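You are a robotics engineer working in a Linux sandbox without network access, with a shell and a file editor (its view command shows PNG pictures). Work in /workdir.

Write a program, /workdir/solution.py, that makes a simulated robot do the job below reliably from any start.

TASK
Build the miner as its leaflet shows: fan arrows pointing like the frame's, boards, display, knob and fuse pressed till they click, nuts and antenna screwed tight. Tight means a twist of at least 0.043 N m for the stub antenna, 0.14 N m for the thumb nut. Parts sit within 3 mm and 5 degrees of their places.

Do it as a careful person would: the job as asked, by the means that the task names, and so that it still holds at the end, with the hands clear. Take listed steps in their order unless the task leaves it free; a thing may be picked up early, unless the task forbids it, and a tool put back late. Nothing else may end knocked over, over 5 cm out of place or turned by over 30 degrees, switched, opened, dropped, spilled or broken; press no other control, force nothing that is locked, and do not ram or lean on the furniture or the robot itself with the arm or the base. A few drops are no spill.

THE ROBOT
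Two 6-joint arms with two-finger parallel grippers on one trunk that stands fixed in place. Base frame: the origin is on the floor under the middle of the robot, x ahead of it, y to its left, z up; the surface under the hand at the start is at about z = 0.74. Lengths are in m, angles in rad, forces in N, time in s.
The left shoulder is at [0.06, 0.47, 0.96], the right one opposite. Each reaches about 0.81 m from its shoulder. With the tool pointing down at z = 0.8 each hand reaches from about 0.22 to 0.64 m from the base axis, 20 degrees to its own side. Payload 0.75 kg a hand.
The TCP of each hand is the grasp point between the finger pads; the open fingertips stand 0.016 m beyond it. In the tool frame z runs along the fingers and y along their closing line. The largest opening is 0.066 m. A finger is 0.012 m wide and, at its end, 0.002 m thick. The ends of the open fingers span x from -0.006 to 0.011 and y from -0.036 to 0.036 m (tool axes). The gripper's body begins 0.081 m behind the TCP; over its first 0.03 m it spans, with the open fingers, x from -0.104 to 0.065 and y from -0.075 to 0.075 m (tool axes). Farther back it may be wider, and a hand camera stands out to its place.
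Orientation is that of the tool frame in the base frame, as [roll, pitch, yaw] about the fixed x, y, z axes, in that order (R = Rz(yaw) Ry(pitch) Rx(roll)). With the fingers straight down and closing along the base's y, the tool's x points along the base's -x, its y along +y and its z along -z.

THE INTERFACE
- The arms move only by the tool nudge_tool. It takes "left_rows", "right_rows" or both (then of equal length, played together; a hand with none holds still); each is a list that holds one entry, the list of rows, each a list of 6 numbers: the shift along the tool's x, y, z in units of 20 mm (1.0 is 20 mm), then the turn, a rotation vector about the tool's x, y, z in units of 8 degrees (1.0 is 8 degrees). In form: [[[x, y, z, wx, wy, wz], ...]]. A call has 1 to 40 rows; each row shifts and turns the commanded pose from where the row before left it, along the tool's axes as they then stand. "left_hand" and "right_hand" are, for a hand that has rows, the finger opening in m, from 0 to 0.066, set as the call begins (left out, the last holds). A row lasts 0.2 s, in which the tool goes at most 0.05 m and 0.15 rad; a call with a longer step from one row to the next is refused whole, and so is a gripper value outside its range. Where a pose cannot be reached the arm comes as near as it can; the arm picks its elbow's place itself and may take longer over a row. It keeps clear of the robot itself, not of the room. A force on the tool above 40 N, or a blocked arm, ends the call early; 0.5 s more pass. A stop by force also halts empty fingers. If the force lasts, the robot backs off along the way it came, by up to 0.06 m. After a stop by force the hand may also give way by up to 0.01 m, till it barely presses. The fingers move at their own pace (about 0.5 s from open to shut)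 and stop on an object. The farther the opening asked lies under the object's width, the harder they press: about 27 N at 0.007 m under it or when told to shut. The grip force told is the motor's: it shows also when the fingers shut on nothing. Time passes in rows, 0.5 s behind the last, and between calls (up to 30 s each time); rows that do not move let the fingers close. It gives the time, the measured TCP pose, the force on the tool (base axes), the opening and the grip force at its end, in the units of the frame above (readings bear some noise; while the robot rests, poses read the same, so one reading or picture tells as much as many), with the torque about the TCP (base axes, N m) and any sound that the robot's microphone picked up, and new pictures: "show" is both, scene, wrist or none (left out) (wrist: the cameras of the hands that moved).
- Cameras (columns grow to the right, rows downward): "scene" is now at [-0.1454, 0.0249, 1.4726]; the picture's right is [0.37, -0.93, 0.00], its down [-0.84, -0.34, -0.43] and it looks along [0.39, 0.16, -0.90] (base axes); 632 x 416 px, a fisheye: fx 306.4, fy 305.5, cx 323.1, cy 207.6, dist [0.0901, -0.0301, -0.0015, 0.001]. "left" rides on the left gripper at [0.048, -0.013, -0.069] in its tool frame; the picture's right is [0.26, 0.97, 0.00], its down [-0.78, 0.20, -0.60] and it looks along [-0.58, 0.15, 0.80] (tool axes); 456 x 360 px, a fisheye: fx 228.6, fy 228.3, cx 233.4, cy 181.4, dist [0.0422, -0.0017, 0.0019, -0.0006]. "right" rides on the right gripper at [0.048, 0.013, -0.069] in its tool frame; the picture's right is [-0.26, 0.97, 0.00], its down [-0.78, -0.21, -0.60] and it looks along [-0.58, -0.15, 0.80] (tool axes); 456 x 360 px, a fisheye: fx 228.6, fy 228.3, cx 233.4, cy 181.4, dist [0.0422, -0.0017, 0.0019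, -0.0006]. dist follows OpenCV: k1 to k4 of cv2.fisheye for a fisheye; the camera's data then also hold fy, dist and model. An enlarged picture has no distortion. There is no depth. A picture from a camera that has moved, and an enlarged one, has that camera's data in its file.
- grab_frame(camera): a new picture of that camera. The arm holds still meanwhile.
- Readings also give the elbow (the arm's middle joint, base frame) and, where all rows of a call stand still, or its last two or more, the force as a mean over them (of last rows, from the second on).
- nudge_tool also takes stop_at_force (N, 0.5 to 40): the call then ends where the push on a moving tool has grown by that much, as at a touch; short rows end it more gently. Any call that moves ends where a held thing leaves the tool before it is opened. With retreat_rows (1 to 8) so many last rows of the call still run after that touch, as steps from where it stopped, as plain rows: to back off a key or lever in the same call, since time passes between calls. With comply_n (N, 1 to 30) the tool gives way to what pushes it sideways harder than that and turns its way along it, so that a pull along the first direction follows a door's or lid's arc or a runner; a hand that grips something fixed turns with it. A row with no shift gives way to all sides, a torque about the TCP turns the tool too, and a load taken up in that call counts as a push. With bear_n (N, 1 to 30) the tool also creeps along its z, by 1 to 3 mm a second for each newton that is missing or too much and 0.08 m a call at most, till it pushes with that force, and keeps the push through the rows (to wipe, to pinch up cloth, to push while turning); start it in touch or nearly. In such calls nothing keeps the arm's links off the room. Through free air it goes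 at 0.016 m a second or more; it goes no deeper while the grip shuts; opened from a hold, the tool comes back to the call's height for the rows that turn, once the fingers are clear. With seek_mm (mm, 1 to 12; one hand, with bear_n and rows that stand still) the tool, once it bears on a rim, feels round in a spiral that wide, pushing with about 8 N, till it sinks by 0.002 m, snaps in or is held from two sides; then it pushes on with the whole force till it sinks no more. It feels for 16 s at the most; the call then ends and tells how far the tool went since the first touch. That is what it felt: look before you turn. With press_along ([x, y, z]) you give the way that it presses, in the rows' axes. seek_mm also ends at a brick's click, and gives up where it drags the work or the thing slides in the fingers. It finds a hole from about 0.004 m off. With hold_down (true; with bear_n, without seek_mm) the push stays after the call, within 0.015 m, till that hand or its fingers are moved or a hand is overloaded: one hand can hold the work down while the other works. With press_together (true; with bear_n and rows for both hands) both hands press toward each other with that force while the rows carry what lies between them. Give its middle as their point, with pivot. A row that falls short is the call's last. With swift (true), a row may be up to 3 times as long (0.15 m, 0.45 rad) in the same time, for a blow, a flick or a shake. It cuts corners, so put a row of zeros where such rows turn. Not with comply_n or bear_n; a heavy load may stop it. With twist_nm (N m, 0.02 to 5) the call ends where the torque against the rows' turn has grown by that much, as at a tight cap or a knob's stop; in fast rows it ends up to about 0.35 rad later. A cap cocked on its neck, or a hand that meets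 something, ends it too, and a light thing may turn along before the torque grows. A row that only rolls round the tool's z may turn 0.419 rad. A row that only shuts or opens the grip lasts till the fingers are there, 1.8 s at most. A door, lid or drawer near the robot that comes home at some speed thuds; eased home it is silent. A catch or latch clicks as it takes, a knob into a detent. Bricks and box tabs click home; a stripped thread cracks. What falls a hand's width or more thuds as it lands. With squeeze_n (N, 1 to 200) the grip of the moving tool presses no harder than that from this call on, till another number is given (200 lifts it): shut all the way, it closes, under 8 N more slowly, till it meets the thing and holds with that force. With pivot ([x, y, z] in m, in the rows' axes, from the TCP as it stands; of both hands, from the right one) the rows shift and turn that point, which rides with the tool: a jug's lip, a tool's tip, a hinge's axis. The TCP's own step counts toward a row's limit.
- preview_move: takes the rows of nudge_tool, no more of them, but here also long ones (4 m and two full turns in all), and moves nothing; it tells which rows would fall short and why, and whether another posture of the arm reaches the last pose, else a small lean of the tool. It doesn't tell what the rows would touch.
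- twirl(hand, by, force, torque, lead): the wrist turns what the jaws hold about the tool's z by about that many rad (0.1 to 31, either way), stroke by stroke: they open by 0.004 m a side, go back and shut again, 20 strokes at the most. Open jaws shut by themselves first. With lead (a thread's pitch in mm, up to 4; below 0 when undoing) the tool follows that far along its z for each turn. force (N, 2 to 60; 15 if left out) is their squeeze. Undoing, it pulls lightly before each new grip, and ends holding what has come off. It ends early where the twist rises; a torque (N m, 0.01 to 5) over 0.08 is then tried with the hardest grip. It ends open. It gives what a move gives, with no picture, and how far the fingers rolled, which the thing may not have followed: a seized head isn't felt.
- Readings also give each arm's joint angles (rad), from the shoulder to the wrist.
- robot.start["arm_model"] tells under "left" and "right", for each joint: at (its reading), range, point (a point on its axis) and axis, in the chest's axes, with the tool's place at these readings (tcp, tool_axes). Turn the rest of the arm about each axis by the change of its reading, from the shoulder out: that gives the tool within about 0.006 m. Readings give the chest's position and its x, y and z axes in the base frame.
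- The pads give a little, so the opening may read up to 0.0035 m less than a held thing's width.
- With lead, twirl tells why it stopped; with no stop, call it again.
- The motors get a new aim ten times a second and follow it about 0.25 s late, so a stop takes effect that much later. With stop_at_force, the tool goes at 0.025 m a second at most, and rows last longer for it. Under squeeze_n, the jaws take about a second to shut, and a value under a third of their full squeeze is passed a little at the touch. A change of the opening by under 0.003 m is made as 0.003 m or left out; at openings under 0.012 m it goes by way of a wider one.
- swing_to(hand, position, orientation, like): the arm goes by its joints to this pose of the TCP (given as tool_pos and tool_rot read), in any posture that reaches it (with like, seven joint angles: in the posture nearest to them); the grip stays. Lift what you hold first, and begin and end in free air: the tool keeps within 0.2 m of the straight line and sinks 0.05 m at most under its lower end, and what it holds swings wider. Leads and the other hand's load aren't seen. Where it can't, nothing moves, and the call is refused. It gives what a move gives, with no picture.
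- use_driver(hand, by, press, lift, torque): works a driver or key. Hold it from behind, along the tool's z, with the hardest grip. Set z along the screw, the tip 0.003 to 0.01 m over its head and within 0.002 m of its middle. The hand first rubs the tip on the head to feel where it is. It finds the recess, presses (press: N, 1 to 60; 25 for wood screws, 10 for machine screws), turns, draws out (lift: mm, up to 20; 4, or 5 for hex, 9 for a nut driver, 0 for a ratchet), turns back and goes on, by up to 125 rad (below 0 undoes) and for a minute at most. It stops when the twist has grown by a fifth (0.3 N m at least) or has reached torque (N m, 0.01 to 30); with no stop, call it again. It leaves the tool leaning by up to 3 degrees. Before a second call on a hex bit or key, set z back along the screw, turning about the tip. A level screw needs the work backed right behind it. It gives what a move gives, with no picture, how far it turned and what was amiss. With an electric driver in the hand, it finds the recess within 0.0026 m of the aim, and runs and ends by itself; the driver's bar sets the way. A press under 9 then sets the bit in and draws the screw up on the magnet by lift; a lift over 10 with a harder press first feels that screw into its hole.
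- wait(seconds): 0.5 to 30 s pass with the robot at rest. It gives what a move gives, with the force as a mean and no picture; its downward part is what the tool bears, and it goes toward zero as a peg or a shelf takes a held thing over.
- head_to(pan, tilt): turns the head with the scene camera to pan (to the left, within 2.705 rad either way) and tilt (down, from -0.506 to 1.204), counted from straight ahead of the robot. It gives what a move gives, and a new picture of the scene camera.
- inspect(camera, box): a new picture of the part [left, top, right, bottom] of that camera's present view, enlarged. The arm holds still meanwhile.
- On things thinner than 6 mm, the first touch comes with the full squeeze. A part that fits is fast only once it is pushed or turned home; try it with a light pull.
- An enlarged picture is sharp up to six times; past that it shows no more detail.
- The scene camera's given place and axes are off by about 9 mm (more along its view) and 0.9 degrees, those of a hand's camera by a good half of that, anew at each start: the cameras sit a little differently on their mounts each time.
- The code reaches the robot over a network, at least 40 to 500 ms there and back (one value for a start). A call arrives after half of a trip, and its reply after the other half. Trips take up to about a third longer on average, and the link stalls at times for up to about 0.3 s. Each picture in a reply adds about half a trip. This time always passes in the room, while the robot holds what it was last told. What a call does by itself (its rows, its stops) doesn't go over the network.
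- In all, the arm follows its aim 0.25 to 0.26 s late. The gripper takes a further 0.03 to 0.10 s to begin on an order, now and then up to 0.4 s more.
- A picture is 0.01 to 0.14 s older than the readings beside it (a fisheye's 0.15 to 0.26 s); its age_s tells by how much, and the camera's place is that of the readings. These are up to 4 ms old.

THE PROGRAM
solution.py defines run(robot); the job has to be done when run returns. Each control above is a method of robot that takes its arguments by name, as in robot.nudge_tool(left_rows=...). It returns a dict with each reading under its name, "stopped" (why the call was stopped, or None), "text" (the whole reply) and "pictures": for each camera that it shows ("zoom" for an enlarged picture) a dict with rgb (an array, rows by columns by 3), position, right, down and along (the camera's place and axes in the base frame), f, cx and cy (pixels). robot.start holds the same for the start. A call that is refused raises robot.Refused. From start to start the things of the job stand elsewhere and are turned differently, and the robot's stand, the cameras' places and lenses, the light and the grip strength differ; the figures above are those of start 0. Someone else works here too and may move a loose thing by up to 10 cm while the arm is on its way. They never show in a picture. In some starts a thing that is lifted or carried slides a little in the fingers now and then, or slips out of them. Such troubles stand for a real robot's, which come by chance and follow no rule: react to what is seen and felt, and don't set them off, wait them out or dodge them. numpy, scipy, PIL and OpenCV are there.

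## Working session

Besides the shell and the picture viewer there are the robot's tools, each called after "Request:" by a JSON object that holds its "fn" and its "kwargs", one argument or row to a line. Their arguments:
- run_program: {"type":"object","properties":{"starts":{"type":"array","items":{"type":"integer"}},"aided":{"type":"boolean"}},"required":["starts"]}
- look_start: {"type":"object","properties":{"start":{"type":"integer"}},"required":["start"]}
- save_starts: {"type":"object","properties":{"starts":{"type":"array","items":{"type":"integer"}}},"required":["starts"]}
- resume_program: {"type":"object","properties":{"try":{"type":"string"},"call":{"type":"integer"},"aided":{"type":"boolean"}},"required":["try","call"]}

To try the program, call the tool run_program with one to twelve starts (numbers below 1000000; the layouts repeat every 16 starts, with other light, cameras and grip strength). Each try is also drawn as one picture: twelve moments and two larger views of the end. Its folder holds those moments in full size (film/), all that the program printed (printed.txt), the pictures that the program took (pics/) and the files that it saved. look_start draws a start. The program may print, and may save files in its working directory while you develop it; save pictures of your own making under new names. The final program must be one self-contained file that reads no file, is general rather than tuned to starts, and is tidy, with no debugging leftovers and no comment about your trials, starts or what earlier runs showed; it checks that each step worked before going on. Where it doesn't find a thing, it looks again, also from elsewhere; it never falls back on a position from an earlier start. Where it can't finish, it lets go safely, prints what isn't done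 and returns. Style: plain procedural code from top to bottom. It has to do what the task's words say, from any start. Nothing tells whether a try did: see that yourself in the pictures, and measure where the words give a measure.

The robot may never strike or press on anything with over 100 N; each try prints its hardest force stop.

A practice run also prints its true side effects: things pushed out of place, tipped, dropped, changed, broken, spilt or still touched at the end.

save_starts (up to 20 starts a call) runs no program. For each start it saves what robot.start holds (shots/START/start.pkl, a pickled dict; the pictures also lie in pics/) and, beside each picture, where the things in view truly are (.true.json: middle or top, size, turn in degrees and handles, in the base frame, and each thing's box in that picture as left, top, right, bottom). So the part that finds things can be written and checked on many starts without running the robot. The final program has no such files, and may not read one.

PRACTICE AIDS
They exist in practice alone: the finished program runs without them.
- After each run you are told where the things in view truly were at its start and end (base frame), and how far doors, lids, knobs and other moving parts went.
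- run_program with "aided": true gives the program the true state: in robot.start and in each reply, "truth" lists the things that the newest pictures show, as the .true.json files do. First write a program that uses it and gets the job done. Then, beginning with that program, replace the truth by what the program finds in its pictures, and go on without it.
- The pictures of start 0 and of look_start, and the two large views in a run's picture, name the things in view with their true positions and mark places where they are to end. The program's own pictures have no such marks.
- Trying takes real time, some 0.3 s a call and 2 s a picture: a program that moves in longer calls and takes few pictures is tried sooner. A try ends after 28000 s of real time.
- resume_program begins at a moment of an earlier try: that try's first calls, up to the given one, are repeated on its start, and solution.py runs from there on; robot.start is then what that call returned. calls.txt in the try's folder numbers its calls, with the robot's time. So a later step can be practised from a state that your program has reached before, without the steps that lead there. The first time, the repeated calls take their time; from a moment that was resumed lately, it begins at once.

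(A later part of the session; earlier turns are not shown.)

```bash
cd /workdir; cat src/10_math.py src/20_solids.py src/30_models.py src/52_kinds.py
```

```text
from functools import lru_cache
from itertools import permutations
from types import SimpleNamespace as Record

import cv2
import numpy as np
from scipy.linalg import block_diag
from scipy.spatial.transform import Rotation

MM = 0.001
DEG = np.pi / 180
TABLE = 0.74
UP = np.array([0.0, 0.0, 1.0])


class Trouble(Exception):
    """A step did not work."""


class Lost(Trouble):
    """A thing is not where it was last seen."""


class Slip(Lost):
    """A part has left the hand that held it."""


# ---------------------------------------------------------------- poses

def turn(axis, angle):
    R = np.zeros(np.shape(angle) + (3, 3))
    i, j = (axis + 1) % 3, (axis + 2) % 3
    R[..., axis, axis] = 1
    R[..., i, i] = R[..., j, j] = np.cos(angle)
    R[..., j, i] = np.sin(angle)
    R[..., i, j] = -R[..., j, i]
    return R


def rx(angle):
    return turn(0, angle)


def ry(angle):
    return turn(1, angle)


def rz(angle):
    return turn(2, angle)


def exp_rot(v):
    return cv2.Rodrigues(np.asarray(v, float))[0]


def log_rot(R):
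    return Rotation.from_matrix(R).as_rotvec()


def flipped(R):
    return np.swapaxes(R, -1, -2)


def pose(p=(0, 0, 0), R=np.eye(3)):
    T = np.zeros(np.broadcast_shapes(np.shape(p)[:-1], np.shape(R)[:-2]) + (4, 4))
    T[..., :3, :3], T[..., :3, 3], T[..., 3, 3] = R, p, 1
    return T


def at(x=0, y=0, z=0, R=np.eye(3)):
    """A pose whose place is given in millimetres."""
    return pose((x * MM, y * MM, z * MM), R)


def inv(T):
    R = flipped(T[..., :3, :3])
    return pose(-(R @ T[..., :3, 3:])[..., 0], R)


def apply(T, points):
    return np.asarray(points) @ T[:3, :3].T + T[:3, 3]


def moved(T, step):
    """T shifted by step[:3] and turned about its own origin by step[3:], both in the outer axes."""
    return pose(T[:3, 3] + step[:3], exp_rot(step[3:]) @ T[:3, :3])


def shifted(T, shift):
    return pose(T[..., :3, 3] + shift, T[..., :3, :3])


def raised(T, mm):
    return shifted(T, mm * MM * UP)


def gap(A, B):
    """The step that takes pose A to pose B."""
    return np.concatenate([B[..., :3, 3] - A[..., :3, 3], log_rot(B[..., :3, :3] @ flipped(A[..., :3, :3]))], axis=-1)


def carried(T, points):
    """The same points under each of several poses."""
    return points @ flipped(T[..., :3, :3]) + T[..., None, :3, 3]


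def heading(T):
    return np.arctan2(T[1, 0], T[0, 0])


def tilt(T):
    return np.arccos(np.clip(T[2, 2], -1, 1))


def wrap(a):
    return (a + np.pi) % (2 * np.pi) - np.pi


def norm(v):
    return np.linalg.norm(v, axis=-1)


def unit(v):
    return v / (norm(v)[..., None] + 1e-12)


def spread(mm, deg, R=np.eye(3)):
    """The covariance of a pose from its uncertainty along and about the axes R."""
    A = np.kron(np.eye(2), R)
    return A @ np.diag(np.r_[np.ones(3) * mm * MM, np.ones(3) * deg * DEG] ** 2) @ A.T


def lever(arm):
    """Turns a small step of a body into the step of a point that lies `arm` away on it."""
    A = np.eye(6)
    A[:3, 3:] = np.cross(arm, np.eye(3))
    return A



# ---------------------------------------------------------------- solids (given in millimetres)

def solid(colour, rings, axes="xyz", clear=False):
    """A convex body through rings of (u, v, w) corners; `axes` names what u, v and w are."""
    rings = np.array(rings, float)[:, :, [axes.index(a) for a in "xyz"]] * MM
    m, n = rings.shape[:2]
    after = np.roll(rings, -1, axis=1)
    sides = np.cross(after[1:] - rings[:-1], rings[1:] - after[:-1]).reshape(-1, 3)
    caps = np.cross(rings[[0, -1]], after[[0, -1]]).sum(1)
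    normals = unit(np.vstack([sides, caps]) * 1e9)
    points = np.vstack([rings[:-1].reshape(-1, 3), rings[[0, -1], 0]])
    normals *= np.sign(((points - rings.mean((0, 1))) * normals).sum(1))[:, None]
    face = np.arange((m - 1) * n).reshape(m - 1, n)
    band = np.vstack([np.full(n, face.size), face, np.full(n, face.size + 1)])
    return Record(colour=np.array(colour, float), clear=clear, corners=rings.reshape(-1, 3),
                  normals=normals, offsets=(points * normals).sum(1),
                  starts=np.vstack([rings.reshape(-1, 3), rings[:-1].reshape(-1, 3)]),
                  ends=np.vstack([after.reshape(-1, 3), rings[1:].reshape(-1, 3)]),
                  face_a=normals[np.r_[band[:-1].ravel(), face.ravel()]],
                  face_b=normals[np.r_[band[1:].ravel(), np.roll(face, 1, axis=1).ravel()]])


def prism(colour, outline, w0, w1, axes="xyz"):
    return solid(colour, [[(u, v, w) for u, v in outline] for w in (w0, w1)], axes)


def box(colour, x0, x1, y0, y1, z0, z1, bevel=0.0, clear=False):
    (x0, x1), (y0, y1) = sorted((x0, x1)), sorted((y0, y1))
    levels = [(z0, 0), (z1 - bevel, 0), (z1, bevel)] if bevel else [(z0, 0), (z1, 0)]
    return solid(colour, [[(x0 + b, y0 + b, z), (x1 - b, y0 + b, z), (x1 - b, y1 - b, z), (x0 + b, y1 - b, z)]
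                          for z, b in levels], clear=clear)


def rounded(u, v, radius):
    """The outline of a rectangle with round corners, from its half sizes."""
    return [(su * (u - radius) + radius * np.cos(a), sv * (v - radius) + radius * np.sin(a))
            for k, (su, sv) in enumerate(((1, 1), (-1, 1), (-1, -1), (1, -1)))
            for a in (k + np.linspace(0, 1, 5)) * np.pi / 2]


def lathe(colour, u, v, profile, axes="xyz", n=20):
    """A round body about the point (u, v), from its (height, radius) profile."""
    a = np.arange(n) * 2 * np.pi / n
    grow = 2 / (1 + np.cos(np.pi / n))
    return solid(colour, [np.c_[u + r * grow * np.cos(a), v + r * grow * np.sin(a), np.full(n, w)]
                          for w, r in profile], axes)


def spot(colour, u, v, w, radius, axes="xyz"):
    """A hole or a round mark in a face."""
    return lathe(colour, u, v, [(w - 0.03, radius), (w + 0.03, radius)], axes)


def arrow(colour, u, v, w, length, shaft, head, barb, axes="xyz"):
    u0, u1, u2 = u - length / 2, u + length / 2 - head, u + length / 2
    return [prism(colour, outline, w - 0.03, w + 0.03, axes) for outline in (
        [(u0, v - shaft), (u1, v - shaft), (u1, v + shaft), (u0, v + shaft)],
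        [(u1, v - barb), (u2, v), (u1, v + barb)])]


def socket(colour, x, y, z0, z1, outer, inner, bevel):
    """Four walls about a slot; `outer` and `inner` are half sizes."""
    return ([box(colour, x - outer[0], x + outer[0], y + s * inner[1], y + s * outer[1], z0, z1, bevel) for s in (1, -1)]
            + [box(colour, x + s * inner[0], x + s * outer[0], y - inner[1] - bevel, y + inner[1] + bevel, z0, z1, bevel)
               for s in (1, -1)])


def model(solids):
    m = Record(solids=solids)
    for name in ("starts", "ends", "face_a", "face_b", "corners"):
        setattr(m, name, np.vstack([getattr(s, name) for s in solids]))
    m.sharp = (m.face_a * m.face_b).sum(1) < 0.87
    m.edge_owner = np.repeat(np.arange(len(solids)), [len(s.starts) for s in solids])
    m.first = np.cumsum([0] + [len(s.corners) for s in solids])[:-1]
    m.low, m.high = m.corners.min(0), m.corners.max(0)
    m.middle = (m.low + m.high) / 2
    m.outline = np.array(np.meshgrid(*zip(m.low, m.high))).reshape(3, -1).T
    low, high = np.minimum.reduceat(m.corners, m.first), np.maximum.reduceat(m.corners, m.first)
    bulky = (high - low).min(1) > 0.1 * MM
    m.painted = ~bulky[m.edge_owner, None] * np.eye(3)[(high - low).argmin(1)][m.edge_owner]
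    m.centres, m.halves = (low + high)[bulky] / 2, (high - low)[bulky] / 2
    return m


def dotted(m, step):
    """Points along a model's sharp edges, about `step` millimetres apart."""
    points = np.vstack([np.linspace(a, b, int(norm(b - a) / (step * MM)) + 2)
                        for a, b in zip(m.starts[m.sharp], m.ends[m.sharp])])
    return points[np.unique(np.round(points / (0.5 * step * MM)), axis=0, return_index=True)[1]]


def placed(m, T):
    """The solids of a model, carried to the pose T."""
    R = T[:3, :3]
    return [Record(colour=s.colour, clear=s.clear, corners=apply(T, s.corners), starts=apply(T, s.starts),
                   ends=apply(T, s.ends), normals=s.normals @ R.T, offsets=s.offsets + s.normals @ R.T @ T[:3, 3],
                   face_a=s.face_a @ R.T, face_b=s.face_b @ R.T) for s in m.solids]


# ---------------------------------------------------------------- the things' shapes and colours

MAT, WHITE, CREAM, SILVER, STEEL = (105, 125, 100), (235, 228, 215), (235, 220, 185), (215, 205, 195), (170, 162, 152)
GREY, BLACK, FINGER, DARK = (85, 80, 78), (48, 45, 46), (22, 20, 18), (14, 12, 12)
GOLD, YELLOW, ORANGE, COPPER, RED = (215, 160, 50), (225, 175, 15), (195, 95, 35), (205, 105, 45), (160, 40, 35)
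GREEN, TEAL, GLASS, BLUE, NAVY = (45, 115, 60), (45, 150, 130), (110, 175, 155), (25, 65, 150), (28, 38, 58)
SEA, BRASS, PLATE = (10, 45, 85), (175, 145, 65), (140, 128, 122)
BOTH = (1, -1)


def finger_solids(opening):
    solids = []
    for s in BOTH:
        def ring(z, x0, x1, wide=None):
            inner = opening / 2 - 0.16 + (16 - z) * 0.106
            outer = opening / 2 + (wide or 0.94 + (16 - z) * 0.437)
            return [(x0, s * inner, z), (x1, s * inner, z), (x1, s * outer, z), (x0, s * outer, z)]

        solids += [solid(FINGER, [ring(14.8, -1.1, 9.0), ring(-4.15, -8.2, 12.9)]),
                   solid(FINGER, [ring(-4.15, -8.2, 2.6), ring(-36, -20.2, -12.4), ring(-58, -28.4, -20.6, 26.7)]),
                   solid(FINGER, [ring(-4.15, 2.6, 12.9), ring(-37.9, 9.4, 19.9)]),
                   solid(FINGER, [ring(-37.9, 9.4, 19.9), ring(-48.6, 16.2, 28.2, 26.7), ring(-64, 22.2, 28.2, 26.7)]),
                   box(FINGER, -18.7, 20.4, s * (opening / 2 + 7.9), s * (opening / 2 + 26.7), -79.7, -58.4),
                   box(FINGER, -18.7, 26.2, s * (opening / 2 + 7.9), s * (opening / 2 + 26.7), -65.2, -58.4)]
    return solids


@lru_cache(None)
def hand_model(side, opening):
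    return model(finger_solids(opening) + [
        box(FINGER, -22, 22, -75, 75, -112, -81), box(FINGER, -32, 32, -32, 32, -225, -112),
        box(FINGER, -108, -22, -28, 28, -165, -100), box(FINGER, 50, 66, -side * 26, side * 2, -112, -72)])


def frame_model():
    solids = [box(SILVER, -85, 85, -45, 45, 3.2, 6.2), prism(GREEN, rounded(46, 34, 2), 6.2, 7.55)]
    for y in (-22, 0, 22):
        solids += socket(CREAM, -14, y, 7.55, 15, (22.1, 3.8), (19.45, 1.1), 0.75)
        solids.append(box(BLACK, 14, 30, y - 4, y + 4, 7.55, 15))
    for a in BOTH:
        solids.append(box(BLACK, a * 53.1, a * 85, -30.5, 30.5, 6.2, 14))
        solids += arrow(YELLOW, a * 69, 0, 14, 16.3, 1.65, 8.25, 4.2)
        for y in (-22, 0, 22):
            solids.append(box(BLACK, a * 52.1, a * 56, y - 4, y + 4, 6.2, 53.9, 1.1))
            solids += [box(BLACK, a * 47.6, a * 53.1, y + b * 1.15, y + b * 4.35, 6.2, 53.9, 1.1) for b in BOTH]
        for b in BOTH:
            for x0, x1, y0, y1 in ((82.25, 85, 27.1, 45), (78.1, 83.3, 33, 45), (77, 79.15, 27.1, 45), (60.4, 78.1, 30.5, 45),
                                   (55, 61.5, 30.5, 37.6), (53.1, 56.1, 27.1, 37.6), (53.1, 61.5, 41.4, 45)):
                solids.append(box(BLACK, a * x0, a * x1, b * y0, b * y1, 6.2, 84, 0.85))
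            solids += arrow(YELLOW, a * 69, 57.9, b * 45, 22.4, 2.3, 11.3, 5.8, "xzy")
        solids.append(lathe(SILVER, a * 70, a * 38, [(84, 2.5), (90.8, 2.5), (92.45, 1.55)]))
    return model(solids)


FRAME = frame_model()


def fan_model():
    solids = [prism(WHITE, [(u, v + 30) for u, v in rounded(30, 30, 3)], -10, 10, "yzx")] + arrow(GREY, 0, 0, 60, 16, 1.6, 8, 4)
    for s in BOTH:
        solids.append(lathe(GREY, 0, 30, [(s * 10 - 0.03, 28), (s * 10 + 0.03, 28)], "yzx", 36))
        solids += [spot(GREY, a * 25, 30 + b * 25, s * 10, 1.8, "yzx") for a in BOTH for b in BOTH]
    return model(solids)


FAN = fan_model()
GUARD = model([box(SILVER, -32.5, 32.5, -1.25, 1.25, 0, 69)])
PANEL = model([box(GLASS, -60, 60, -1.5, 1.5, 0, 76.9, clear=True), box(TEAL, -52, 52, -1.6, 1.6, 70, 77)])


def board_model():
    solids = [box(NAVY, -51.5, 51.5, -0.85, 0.85, 7, 63.4), box(NAVY, -33, 5, -0.85, 0.85, 0, 7),
              box(SILVER, -44.25, 44.25, -10.9, -0.85, 10, 47.6)]
    for a in BOTH:
        solids += [box(GOLD, a * 25, a * 35, -3.5, 3.5, 56.6, 64.3), lathe(GOLD, a * 30, 0, [(64.3, 1.9), (70.1, 1.9), (72, 0.75)])]
        solids += [box(DARK, a * x - 4, a * x + 4, 0.85, 1.8, z - 4, z + 4) for x in (11, 33) for z in (17.1, 37.4)]
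    return model(solids)


BOARD = board_model()
BAR = model([prism(COPPER, rounded(30, 6, 1.5), 0, 8)] + [spot(DARK, x, 0, 8, 2.4) for x in (-22, 0, 22)])
BOARD_HOLES = ((-28, 16), (6, 16), (-28, -16), (28, -16))


def fuse_socket(colour, x, y, z0, z1):
    return socket(colour, x, y, z0, z1, (11.6, 4.6), (8.1, 1.1), 0.6)


def display_socket(colour, post_colour, x, y, z0, z1, posts):
    return (socket(colour, x, y, z0, z1, (8.2, 3), (6.5, 1.25), 0.85)
            + [lathe(post_colour, x + u, y + v, [(z0, 2), (z1, 2)]) for u, v in posts])


def deck_model():
    solids = [prism(SILVER, rounded(85, 45, 3), 0, 2), box(BLACK, -33.8, 33.8, 26.2, 33.8, 20, 27.9, 0.75),
              lathe(GOLD, -64, 24, [(2, 4.9), (5, 4.9)]), lathe(GOLD, -64, 24, [(5, 2.9), (9.3, 2.9), (10.3, 1.9)])]
    for a in BOTH:
        solids += [spot(DARK, a * 70, a * 38, 2, 2.8), box(BLACK, a * 25, a * 32, 26.2, 33.8, 2, 20)]
    for x, y in BOARD_HOLES:
        solids += [lathe(GOLD, x - 6, y - 16, [(2, 3), (8, 3)]), lathe(GOLD, x - 6, y - 16, [(8, 1.4), (11.3, 1.4), (12.5, 0.4)])]
    return model(solids + fuse_socket(BLACK, 59, -22, 2, 12))


DECK = deck_model()
NUT = model([lathe(GOLD, 0, 0, [(0, 5), (4, 5)]), lathe(GOLD, 0, 0, [(4, 9.9), (13, 9.9)], n=24), spot(DARK, 0, 0, 13, 2.75)])
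CONTROL = model([prism(RED, rounded(32, 20, 2), 0, 1.6), box(STEEL, 14, 26, -4, 8, 1.6, 7),
                 lathe(STEEL, 20, 2, [(7, 2.9), (15.7, 2.9), (17.1, 1.85)])]
                + [spot(GREY, x, y, 1.6, 1.7) for x, y in BOARD_HOLES]
                + display_socket(BLACK, WHITE, -10, 6, 1.6, 8.6, ((-14, -13), (14, -13))))
DISPLAY = model([box(GOLD, -6.1, 6.1, 5.7, 7.3, 0, 6), box(SEA, -18, 18, -10, 10, 6, 7.2),
                 box(BLUE, -17, 17, -9, 9, 7.2, 12), box(DARK, -15, 15, -7.7, 3.1, 11.97, 12.03)])
KNOB = model([lathe(BLACK, 0, 0, [(0, 7.9), (13.3, 7.9)], n=24), lathe(SILVER, 0, 0, [(13.3, 6.5), (13.6, 6.5)], n=24)])
ANTENNA = model([lathe(BRASS, 0, 0, [(0, 6.4), (8, 6.4)], n=16),
                 lathe(BLACK, 0, 0, [(8, 6.3), (26, 6.3), (53.7, 4.3), (56, 2.9)], n=16)])
FUSE = model([box(YELLOW, -9.55, 9.55, -2.5, 2.5, 6.4, 18.7)] + [box(SILVER, a * 2.15, a * 7.5, -0.4, 0.4, 0, 6.4) for a in BOTH])


def rack_model(length, width, height, slots):
    """A plate with two slotted posts for each (place, half length, half thickness) of `slots`."""
    solids = [box(PLATE, -length, length, -width, width, 0, 4)]
    for y, reach, half in slots:
        for a in BOTH:
            solids.append(box(ORANGE, a * reach, a * (reach + 3.1), y - half - 3, y + half + 3, 4, height))
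            solids += [box(ORANGE, a * (reach - 4.2), a * reach, y + b * half, y + b * (half + 3), 4, height) for b in BOTH]
    return model(solids)


PANEL_RACK = rack_model(68, 58, 24, [(-42, 33.4, 1.6), (-14, 33.4, 1.6), (14, 60.9, 1.8), (42, 60.9, 1.8)])
BOARD_RACK = rack_model(59.4, 52, 28, [(y, 52.3, 1.2) for y in (-36, 0, 36)])
HOLDER = model([box(ORANGE, -30, 30, -50, 50, 0, 3)] + fuse_socket(ORANGE, 0, 30, 3, 12)
               + display_socket(ORANGE, ORANGE, 0, -34, 3, 11.3, ((-12, 13), (12, 13))))

# ---------------------------------------------------------------- how each part is held and where it belongs

LEANS = (0, -10, 10, -20, 20, -30, 30, -38, 38, -46, 46)


def grasps(width, x, y, z, closings, leans=LEANS, ahead=0.0, lying=pose(), fine=True):
    """Grasps with the fingertips over (x, y) and their lowest corner at the height z of a part at the pose `lying`.

    Those that are not `fine` serve only to move it on the table."""
    return [(inv(lying) @ at(x, y, z + 5 * abs(np.sin(lean * DEG)), pointing_down(yaw * DEG, lean * DEG))
             @ at(ahead) @ inv(FINGERTIPS), width, fine) for yaw in closings for lean in leans]


def kind(name, m, holds, turns=1, base=None, seats=(), depth=0, pins=((0, 0, 0),), drop=0, rests=(pose(),), push=0, twist=0,
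         run=0, pitch=0.8):
    """A sort of part, which looks the same after each of `turns` even turns and lies on the table at the poses `rests`.

    It goes to the `seats` on its `base`, where its `pins` enter `depth` millimetres higher up. There it is let go
    `drop` millimetres short, or it needs a push or a twist."""
    poses, widths, fine = map(np.array, zip(*holds))
    return Record(name=name, model=m, dots=dotted(m, 6), grasps=poses, widths=widths, fine=fine, base=base,
                  seats=np.array(seats), turns=at(R=rz(np.arange(turns) * 2 * np.pi / turns)), depth=depth,
                  pins=np.array(pins) * MM, drop=drop, rests=rests, push=push, twist=twist, run=run, pitch=pitch)


FUSE_FLAT = at(0, 12.5, 2.5, rx(90 * DEG))
DISPLAY_AT_REST = at(0, 0, -2.1, rx(21.3 * DEG))
KINDS = {k.name: k for k in (
    kind("frame", FRAME, grasps(7.6, 0, 0, 9, (0, 180), LEANS[:5])),
    kind("fan", FAN, grasps(20, 0, 0, 45, (90, -90)), 1, "frame", [at(a * 66.55, 0, 14) for a in BOTH], 70,
         ((0, -30, 0), (0, 30, 0)), drop=1),
    kind("fan guard", GUARD, grasps(2.5, 0, 0, 59, (0,), LEANS[:7]), 2, "frame",
         [at(a * 80.7, 0, 14, rz(90 * DEG)) for a in BOTH], 70, ((-32, 0, 0), (32, 0, 0)), drop=4, rests=()),
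    kind("hash board", BOARD, grasps(1.7, -5, 0, 51, (0, 180), LEANS[:5]), 1, "frame", [at(0, y, 10.5) for y in (0, 22, -22)], 36.4,
         ((-51, 0, 7), (51, 0, 7)), rests=(), push=34),
    kind("bus bar", BAR, grasps(12, 0, 0, 1.5, (0,)), 2, "frame", [at(a * 30, 0, 74.8, rz(90 * DEG)) for a in BOTH], 7.7,
         ((-22, 0, 0), (22, 0, 0))),
    kind("side panel", PANEL, grasps(3.2, 0, 0, 63, (0,), LEANS[:9]), 2, "frame", [at(0, a * 39.5, 6.2) for a in BOTH], 77.8,
         ((-60, 0, 0), (60, 0, 0)), drop=2, rests=()),
    kind("deck", DECK, grasps(7.6, 0, 30, 14, (0, 180)), 1, "frame", [at(0, 0, 84)], 8.4, ((-70, -38, 0), (70, 38, 0))),
    kind("thumb nut", NUT, grasps(19.8, 0, 0, 3, (0,), ahead=1.5), 18, "deck", [at(a * 70, a * 38, 2) for a in BOTH], 6.4,
         twist=0.14, run=36),
    kind("control board", CONTROL, grasps(6, -10, 6, 2.6, (0, 180), LEANS[:7]), 1, "deck", [at(-6, -16, 8)], 4.5,
         ((-28, 16, 0), (28, -16, 0)), push=30),
    kind("display", DISPLAY, grasps(36, 0, 3, 4.5, (90, -90))
         + grasps(20, 0, -2.8, 1.5, (0, 180), lying=DISPLAY_AT_REST, fine=False), 1, "control board", [at(-10, -0.5, 2.6)], 6,
         ((-6, 6.5, 0), (6, 6.5, 0)), rests=(DISPLAY_AT_REST,), push=30),
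    kind("knob", KNOB, grasps(15.8, 0, 0, 3, (0,), ahead=1), 18, "control board", [at(20, 2, 8)], 9.1, push=30),
    kind("antenna", ANTENNA, grasps(12.6, 0, 0, 11, (0,), ahead=1.5), 18, "deck", [at(-64, 24, 5)], 5.3, twist=0.043, run=12),
    kind("fuse", FUSE, grasps(5, 0, 0, 9, (0,), LEANS[:5]) + grasps(19.1, 0, 0, 9, (90,), LEANS[:5])
         + grasps(19.1, 0, 1, 0.7, (90, -90), lying=FUSE_FLAT), 2, "deck", [at(59, -22, 5.5)], 6.5, ((-7, 0, 0), (7, 0, 0)),
         rests=(FUSE_FLAT,), push=30))}
```

```bash
cd /workdir; cat src/50_kin.py src/55_motion.py src/60_sight.py src/62_locate.py
```

```text
# ---------------------------------------------------------------- the arms' geometry

SHOULDER = np.array([0.06, 0.47, 0.96])
UPPER_ARM = np.array([0.05955, 0.0, 0.3])
FOREARM, HAND = 0.3, 0.2
LOWEST_JOINTS = np.array([-1.9, -1.0, 0.42, -1.6, 0.25, -2.98])
HIGHEST_JOINTS = np.array([1.9, 1.19, 2.7, 1.6, 2.14, 2.98])
SAG = np.array([2.4, 1.7]) * DEG
PLAY = np.array([0.2, 0.7, 0.27, 0.2, 0.15, 0.25]) * DEG
LEAST_STROKE = np.array([0.45, 0.8, 0.6, 0.5, 0.5, 0.5]) * DEG
STROKE = 2.7
STIFFNESS = np.array([43, 265, 227, 10, 37, 10])
MOST_BIAS = np.r_[4 * MM, 4 * MM, 9 * MM, [1.5 * DEG] * 3]
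FINGERTIPS = at(4, 0, 14.8)


def shoulder(side):
    return SHOULDER * (1, side, 1)


def linkage(side, q):
    """Elbow, wrist and tool pose for joint angles; `side` is 1 on the left and -1 on the right."""
    q = np.moveaxis(q, -1, 0)
    upper = rz(-side * q[0]) @ ry(q[1])
    fore = upper @ ry(q[2] - np.pi / 2)
    elbow = shoulder(side) + upper @ UPPER_ARM
    wrist = elbow + FOREARM * fore[..., 0]
    R = fore @ rx(-side * q[3]) @ ry(q[4]) @ rx(-side * q[5]) @ ry(np.pi / 2)
    return elbow, wrist, pose(wrist + HAND * R[..., 2], R)


def tool_at(side, q):
    return linkage(side, q)[2]


def joints_for(side, T):
    """The joint angles for tool poses; the arm is stretched out toward those that lie too far."""
    d = T[..., :3, 3] - HAND * T[..., :3, 2] - shoulder(side)
    upper, crook = norm(UPPER_ARM), np.arctan2(UPPER_ARM[0], UPPER_ARM[2])
    span = np.clip(norm(d), 0.05, upper + FOREARM - 1e-6)
    q0 = -side * np.arctan2(d[..., 1], d[..., 0])
    q1 = (np.arctan2(norm(d[..., :2]), d[..., 2]) - crook
          - np.arccos((upper ** 2 + span ** 2 - FOREARM ** 2) / (2 * upper * span)))
    q2 = np.pi + crook - np.arccos((upper ** 2 + FOREARM ** 2 - span ** 2) / (2 * upper * FOREARM))
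    M = flipped(rz(-side * q0) @ ry(q1 + q2 - np.pi / 2)) @ T[..., :3, :3] @ ry(-np.pi / 2)
    return np.stack([q0, q1, q2, -side * np.arctan2(M[..., 1, 0], -M[..., 2, 0]), np.arccos(np.clip(M[..., 0, 0], -1, 1)),
                     -side * np.arctan2(M[..., 0, 1], M[..., 0, 2])], axis=-1)


def true_tool(arm, q):
    """Where the tool really is when the joints read q."""
    return arm.base @ tool_at(arm.side, q + arm.offsets)


def posture(arm, T):
    """What the joints have to read for the tool to really be at T."""
    return joints_for(arm.side, inv(arm.base) @ T) - arm.offsets


def leeway(arm, q):
    """How far a posture is from the nearest limit, in radians; below zero it is out of reach."""
    both = np.minimum(q, q + arm.offsets), np.maximum(q, q + arm.offsets)
    return np.minimum(both[0] - LOWEST_JOINTS, HIGHEST_JOINTS - both[1]).min(-1)


def sag(side, q):
    """How far shoulder and elbow hang below their command."""
    elbow, wrist, T = linkage(side, q)
    load, hang = (wrist + T[..., :3, 3]) / 2, np.zeros(np.shape(q))
    hang[..., 1] = SAG[0] * norm((load - shoulder(side))[..., :2])
    hang[..., 2] = SAG[1] * norm((load - elbow)[..., :2])
    return hang


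def pointing_down(yaw, lean=0.0):
    """The tool's axes with its x toward `yaw` and its fingers leaning toward its x."""
    return rz(yaw) @ rx(np.pi) @ ry(lean)


# ---------------------------------------------------------------- talking to the robot

def read_pose(reply, name):
    return pose(reply[name + "_tool_pos"], Rotation.from_euler("xyz", reply[name + "_tool_rot"]).as_matrix())


def take_readings(job, reply):
    for arm in job.arms:
        told = np.delete(reply[arm.name + "_joint angles"], 2)
        solved = joints_for(arm.side, read_pose(reply, arm.name))
        arm.q = solved if np.abs(solved - told).max() < 1.0 * DEG else told
        arm.opening = reply[arm.name + "_opening"] / MM
        arm.squeeze = reply[arm.name + "_finger_force"]
        arm.force = np.array(reply[arm.name + "_contact_force"])
        arm.twist = reply[arm.name + "_torque"][2]


def call(job, control, **arguments):
    reply = getattr(job.robot, control)(**arguments)
    called(job, control, arguments, reply)  #D
    if control != "inspect":
        take_readings(job, reply)
    return reply


def tool(arm):
    return true_tool(arm, arm.q)


def other(job, arm):
    return job.arms[arm is job.arms[0]]


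# ---------------------------------------------------------------- moving an arm

def on_grid(T):
    """A pose as the robot stores it, so that the commanded pose can be followed without drift."""
    angles = np.round(Rotation.from_matrix(T[:3, :3]).as_euler("xyz"), 3)
    return np.round(T[:3, 3], 4), angles


def aim_pose(arm, aim):
    p, angles = on_grid(tool_at(arm.side, aim))
    return pose(p, Rotation.from_euler("xyz", angles).as_matrix())


def rows_to(A, B):
    step = gap(A, B)
    n = int(max(norm(step[:3]) / 0.048, norm(step[3:]) / 0.145)) + 1
    rows = []
    for k in range(n):
        R = moved(A, step * k / n)[:3, :3]
        rows.append(np.r_[R.T @ step[:3] / 0.02, R.T @ step[3:] / (8 * DEG)] / n)
    return rows


def play(job, arm, aims, rest=1, opening=None, **options):
    """Commands the joint angles `aims`, a row each, and then stands still for `rest` rows."""
    rows = []
    for aim in aims:
        rows += rows_to(aim_pose(arm, arm.aim), aim_pose(arm, aim))
        arm.aim = aim
    rows += [np.zeros(6)] * rest
    if opening is not None:
        options[arm.name + "_hand"] = float(np.clip(opening, 0, 66)) * MM
    while rows:
        reply = call(job, "nudge_tool", **{arm.name + "_rows": [np.array(rows[:40]).tolist()]}, **options)
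        rows = rows[40:]
        if reply["stopped"]:
            lose_aim(arm)
            break
    return reply


def lose_aim(arm):
    """After the robot has moved the command by itself, it is known only from the readings."""
    arm.goal, arm.lead, arm.sure = arm.q.copy(), np.zeros(6), False
    arm.aim = arm.goal - sag(arm.side, arm.goal)


def lead_to(arm, q):
    """The command for the next posture, which lies ahead of it by the joints' sag and friction."""
    arm.lead = np.clip(arm.lead + 3 * (q - arm.goal), -PLAY, PLAY)
    arm.goal = q
    return q - sag(arm.side, q) + arm.lead


def check_grip(arm, reply):
    if arm.held and (arm.opening < arm.width - 6 or "left the" in (reply["stopped"] or "")):
        raise Slip("the %s has slipped from the %s hand" % (arm.held.kind.name, arm.name))


def glide(job, arm, q):
    """Goes straight to a posture by the joints, which is exact and also makes the commanded pose known."""
    aim = lead_to(arm, q)
    p, angles = on_grid(tool_at(arm.side, aim))
    try:
        reply = call(job, "swing_to", hand=arm.name, position=p.tolist(), orientation=angles.tolist(),
                     like=np.insert(aim, 2, 0).tolist())
        arm.aim, arm.sure = aim, True
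        if reply["stopped"]:
            lose_aim(arm)
    except job.robot.Refused as e:
        log('  REFUSED', e)  #D
        reply = play(job, arm, [aim])
    check_grip(arm, reply)


def follow(job, arm, path, calm=False, **options):
    """Takes the joints through a path of postures.

    With `calm` the command falls back at the end, so that the arm does not creep on while pictures are taken."""
    aims = [lead_to(arm, q) for q in path]
    if calm:
        aims += [aims[-1]] * 3 + [aims[-1] - 0.8 * arm.lead]
        arm.lead = 0.2 * arm.lead
    check_grip(arm, play(job, arm, aims, **options))


def eased(n):
    t = np.arange(1, n + 1) / n
    return t - 0.8 * np.sin(2 * np.pi * t) / (2 * np.pi)


def straight(arm, start, T, pace):
    """The postures of a straight line between two tool poses, about `pace` millimetres apart."""
    step = gap(start, T)
    n = int(max(norm(step[:3]) / (pace * MM), norm(step[3:]) / min(0.08, pace * DEG))) + 1
    return posture(arm, np.array([moved(start, t * step) for t in eased(n)]))


def line(job, arm, *stations, pace=8, **options):
    """Goes in straight lines through some tool poses."""
    path = np.vstack([straight(arm, A, B, pace) for A, B in zip((true_tool(arm, arm.goal), *stations), stations)])
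    if leeway(arm, path).min() < -0.1:
        raise Trouble("a straight move leaves the arm's reach")
    follow(job, arm, path, **options)


def set_fingers(job, arm, opening, rows=4, **options):
    return play(job, arm, [], rest=rows, opening=opening, **options)


def nudge(job, arm, shift):
    glide(job, arm, posture(arm, shifted(true_tool(arm, arm.goal), shift * MM)))


def lack(arm, T, points):
    """How far some points of the tool are beside, and how far over, where they would be at the pose T, in millimetres."""
    error = (apply(tool(arm), points) - apply(T, points)) / MM
    return norm(error[:, :2]).max(), error[:, 2].mean()


def arrive(job, arm, T, points, within):
    """Comes down to the tool pose T, again and again, till the readings put `points` where they belong.

    Each stroke turns every joint through its friction in the same way, so what it lacks repeats and can be learnt."""
    down = posture(arm, T) - posture(arm, raised(T, 9))
    way = np.where((down < -0.1 * DEG) & (np.arange(6) != 1), -1, 1)
    stroke = way * np.maximum(way * down, LEAST_STROKE)
    for k in range(10):
        q = posture(arm, moved(T, arm.bias))
        glide(job, arm, q - stroke)
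        glide(job, arm, q)
        aside, over = lack(arm, T, points)
        log('    arrive', k, round(over, 1), round(aside, 1))  #D
        if aside < within * (1 + 0.1 * k) and abs(over) < 1.2:
            return
        arm.bias = np.clip(arm.bias + max(1 / (k + 1), 0.3) * gap(tool(arm), T), -MOST_BIAS, MOST_BIAS)


def bear(job, arm, q, force, **options):
    """Commands the posture q and as much beyond it as the joints give way when the tool pushes with `force`."""
    reached = tool_at(arm.side, q + np.vstack([np.zeros(6), 1e-5 * np.eye(6)]))
    tips = carried(reached, FINGERTIPS[None, :3, 3])[:, 0]
    torque = (tips[1:] - tips[0]) @ force / 1e-5
    aim = q - sag(arm.side, q) + torque / STIFFNESS + np.clip(torque / STIFFNESS, -PLAY, PLAY)
    return play(job, arm, arm.aim + eased(3)[:, None] * (aim - arm.aim), **options)

# ---------------------------------------------------------------- taking pictures

def make_eye(name, picture, arm=None, reply=None):
    """A camera. `mount` is where it is said to sit, on its hand or in the room, and `error` what that is off by."""
    mount = camera_pose(picture) if arm is None else inv(read_pose(reply, name)) @ camera_pose(picture)
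    lens = {key: picture[key] for key in ("f", "fy", "cx", "cy", "dist")}
    return Record(name=name, arm=arm, mount=mount, error=np.zeros(6), size=np.array(picture["rgb"].shape[1::-1]), **lens)


def eye_pose(eye, q=None, mount=None):
    T = moved(eye.mount if mount is None else mount, eye.error)
    return T if eye.arm is None else true_tool(eye.arm, eye.arm.q if q is None else q) @ T


def wide_pixels(eye, T, points):
    c = apply(inv(T), points)
    off = norm(c[..., :2]) + 1e-9
    angle = np.arctan2(off, c[..., 2])
    bent = angle * (1 + sum(k * angle ** (2 * n + 2) for n, k in enumerate(eye.dist)))
    return (eye.cx, eye.cy) + c[..., :2] * (bent / off)[..., None] * (eye.f, eye.fy)


def shoot(job, eye, points, margin=10):
    """An enlarged picture of these points with `margin` millimetres round them, or None if they are out of view."""
    T = eye_pose(eye)
    uv = wide_pixels(eye, T, np.atleast_2d(points))
    half = np.ptp(uv, axis=0).max() / 2 + margin * MM * eye.f / norm(points - T[:3, 3]).mean()
    half = np.clip(half, eye.size[0] / 12, 0.4 * eye.size[1])
    centre = (uv.min(0) + uv.max(0)) / 2
    if (centre < 0).any() or (centre > eye.size).any():
        return None
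    centre = np.clip(centre, half, eye.size - half)
    area = np.round(np.r_[centre - half, centre + half]).astype(int).tolist()
    picture = call(job, "inspect", camera=eye.name, box=area)["pictures"]["zoom"]
    q = None if eye.arm is None else eye.arm.q.copy()
    mount = eye.mount if eye.arm is None else inv(tool_at(eye.arm.side, q)) @ camera_pose(picture)
    shot = make_shot(picture, eye_pose(eye, q, mount))
    shot.eye, shot.q, shot.mount = eye, q, mount
    return shot


def hands(job):
    """Both hands as (model, pose) pairs."""
    return [(hand_model(arm.side, round(arm.opening)), tool(arm)) for arm in job.arms]


# ---------------------------------------------------------------- calibration

ARM_DOUBT = np.r_[[6 * MM] * 3, [0.5 * DEG] * 3, [2.2 * DEG] * 6]
EYE_DOUBT = np.r_[[7 * MM] * 3, [0.7 * DEG] * 3]


def record_sighting(job, shot, found, mark):
    """Keeps a fit of landmark number `mark`, or of the hand's own fingers if that is None."""
    jitter = lever(found.T[:3, 3] - shot.T[:3, 3])
    cov = (np.linalg.inv(found.info + np.linalg.inv(spread(30, 20))) + spread(0.12, 0.12)
           + jitter @ spread(0.1, 0.02) @ jitter.T)
    job.sightings.append(Record(eye=shot.eye, q=shot.q, mount=shot.mount, seen=inv(shot.T) @ found.T, mark=mark,
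                                weight=np.linalg.cholesky(np.linalg.inv(cov)).T))


def set_calibration(job, x):
    job.calibration = x
    for k, arm in enumerate(job.arms):
        pivot = pose(shoulder(arm.side))
        arm.base, arm.offsets = moved(pivot, x[12 * k:12 * k + 6]) @ inv(pivot), x[12 * k + 6:12 * k + 12]
    for k, eye in enumerate(job.eyes):
        eye.error = x[24 + 6 * k:30 + 6 * k]


def landmark(job, mark):
    x, y, yaw = job.calibration[42 + 3 * mark:45 + 3 * mark]
    return pose((x, y, TABLE), rz(yaw))


def add_landmark(job, T):
    job.calibration = np.r_[job.calibration, T[:2, 3], heading(T)]
    return (len(job.calibration) - 45) // 3


def misfits(job, x):
    set_calibration(job, x)
    seen = np.array([eye_pose(s.eye, s.q, s.mount) @ s.seen for s in job.sightings])
    known = np.array([true_tool(s.eye.arm, s.q) if s.mark is None else landmark(job, s.mark) for s in job.sightings])
    return (np.array([s.weight for s in job.sightings]) @ gap(known, seen)[..., None])[..., 0]


def calibrate(job):
    """Finds the errors of arms and cameras that bring all sightings into agreement."""
    x = job.calibration
    firm = np.r_[1 / ARM_DOUBT, 1 / ARM_DOUBT, np.tile(1 / EYE_DOUBT, 3), np.full(len(x) - 42, 0.01)] ** 2
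    for softness in (1e6, 400, 30, 12):
        r = misfits(job, x)
        J = np.array([(misfits(job, x + 1e-6 * d) - r).ravel() / 1e-6 for d in np.eye(len(x))])
        w = np.repeat(1 / (1 + (r ** 2).sum(1) / softness), 6)
        x = x - np.linalg.solve((J * w) @ J.T + np.diag(firm), (J * w) @ r.ravel() + firm * x)
    return norm(misfits(job, x))


# ---------------------------------------------------------------- measuring from several sides

def sought(m, T, cov, slack):
    return Record(model=m, T=T, cov=cov, slack=slack, score=0.0)


def camera_doubt(arm, shot, point):
    """How far a camera may disagree with the arm about things near a point."""
    if shot.eye is not arm.eye:
        return spread(1.5, 0.4)
    A = lever(point - shot.T[:3, 3])
    return A @ spread(0.3, 0.15) @ A.T


def evidence(item, shot, cov, others, veils):
    """What one shot says about the step from an item's expected pose: (weight matrix, weighted step, the fit)."""
    found = fit(item.model, item.T, cov, shot, item.slack, others, veils)
    ray = found.T[:3, 3] - shot.T[:3, 3]
    coarseness = MM / norm(item.model.high - item.model.low)
    depth = np.r_[0.2 * coarseness * ray, 0, 0, 0]
    soften = np.linalg.inv(np.eye(6) + found.info @ (spread(0.12, 0.6 * coarseness / DEG) + np.outer(depth, depth)))
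    belief = np.clip((found.score - 0.2) / 0.3, 0.01, 1) ** 2
    return belief * soften @ found.info, belief * soften @ (found.info + np.linalg.inv(cov)) @ gap(item.T, found.T), found


def locate(job, arm, shots, items, around=()):
    """Corrects the poses of the items, as this arm reckons places, by what the shots show.

    Each camera may be a little off, but by the same for all that it shows; a shot that contradicts the rest fades out."""
    n, point, terms = len(items), items[0].T[:3, 3], []
    doubts = [camera_doubt(arm, shot, point) for shot in shots]
    firm = block_diag(*[np.linalg.inv(cov) for cov in [item.cov for item in items] + doubts])
    for k, shot in enumerate(shots):
        for j, item in enumerate(items):
            H, A = np.zeros((6, len(firm))), lever(item.T[:3, 3] - point)
            H[:, 6 * j:6 * j + 6], H[:, 6 * (n + k):6 * (n + k) + 6] = np.eye(6), A
            others = [(o.model, o.T) for o in items if o is not item] + list(around)
            info, pull, found = evidence(item, shot, item.cov + A @ doubts[k] @ A.T, others, hands(job))
            terms.append(Record(H=H, info=info, pull=pull, step=gap(item.T, found.T), weight=1.0, found=found, item=item))
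    for softness in (400, 60, 20, 12, 12, 12):
        cov = np.linalg.inv(firm + sum(t.weight * t.H.T @ t.info @ t.H for t in terms))
        x = cov @ sum(t.weight * t.H.T @ t.pull for t in terms)
        for t in terms:
            t.weight = 1 / (1 + (t.H @ x - t.step) @ t.info @ (t.H @ x - t.step) / softness)
    for j, item in enumerate(items):
        item.step = x[6 * j:6 * j + 6]
        item.T = moved(item.T, item.step)
        item.score = max([t.found.score for t in terms if t.item is item and t.found.count >= 40 and t.weight > 0.3] + [0.0])
    log_locate(job, shots, items, terms, around)  #D
```

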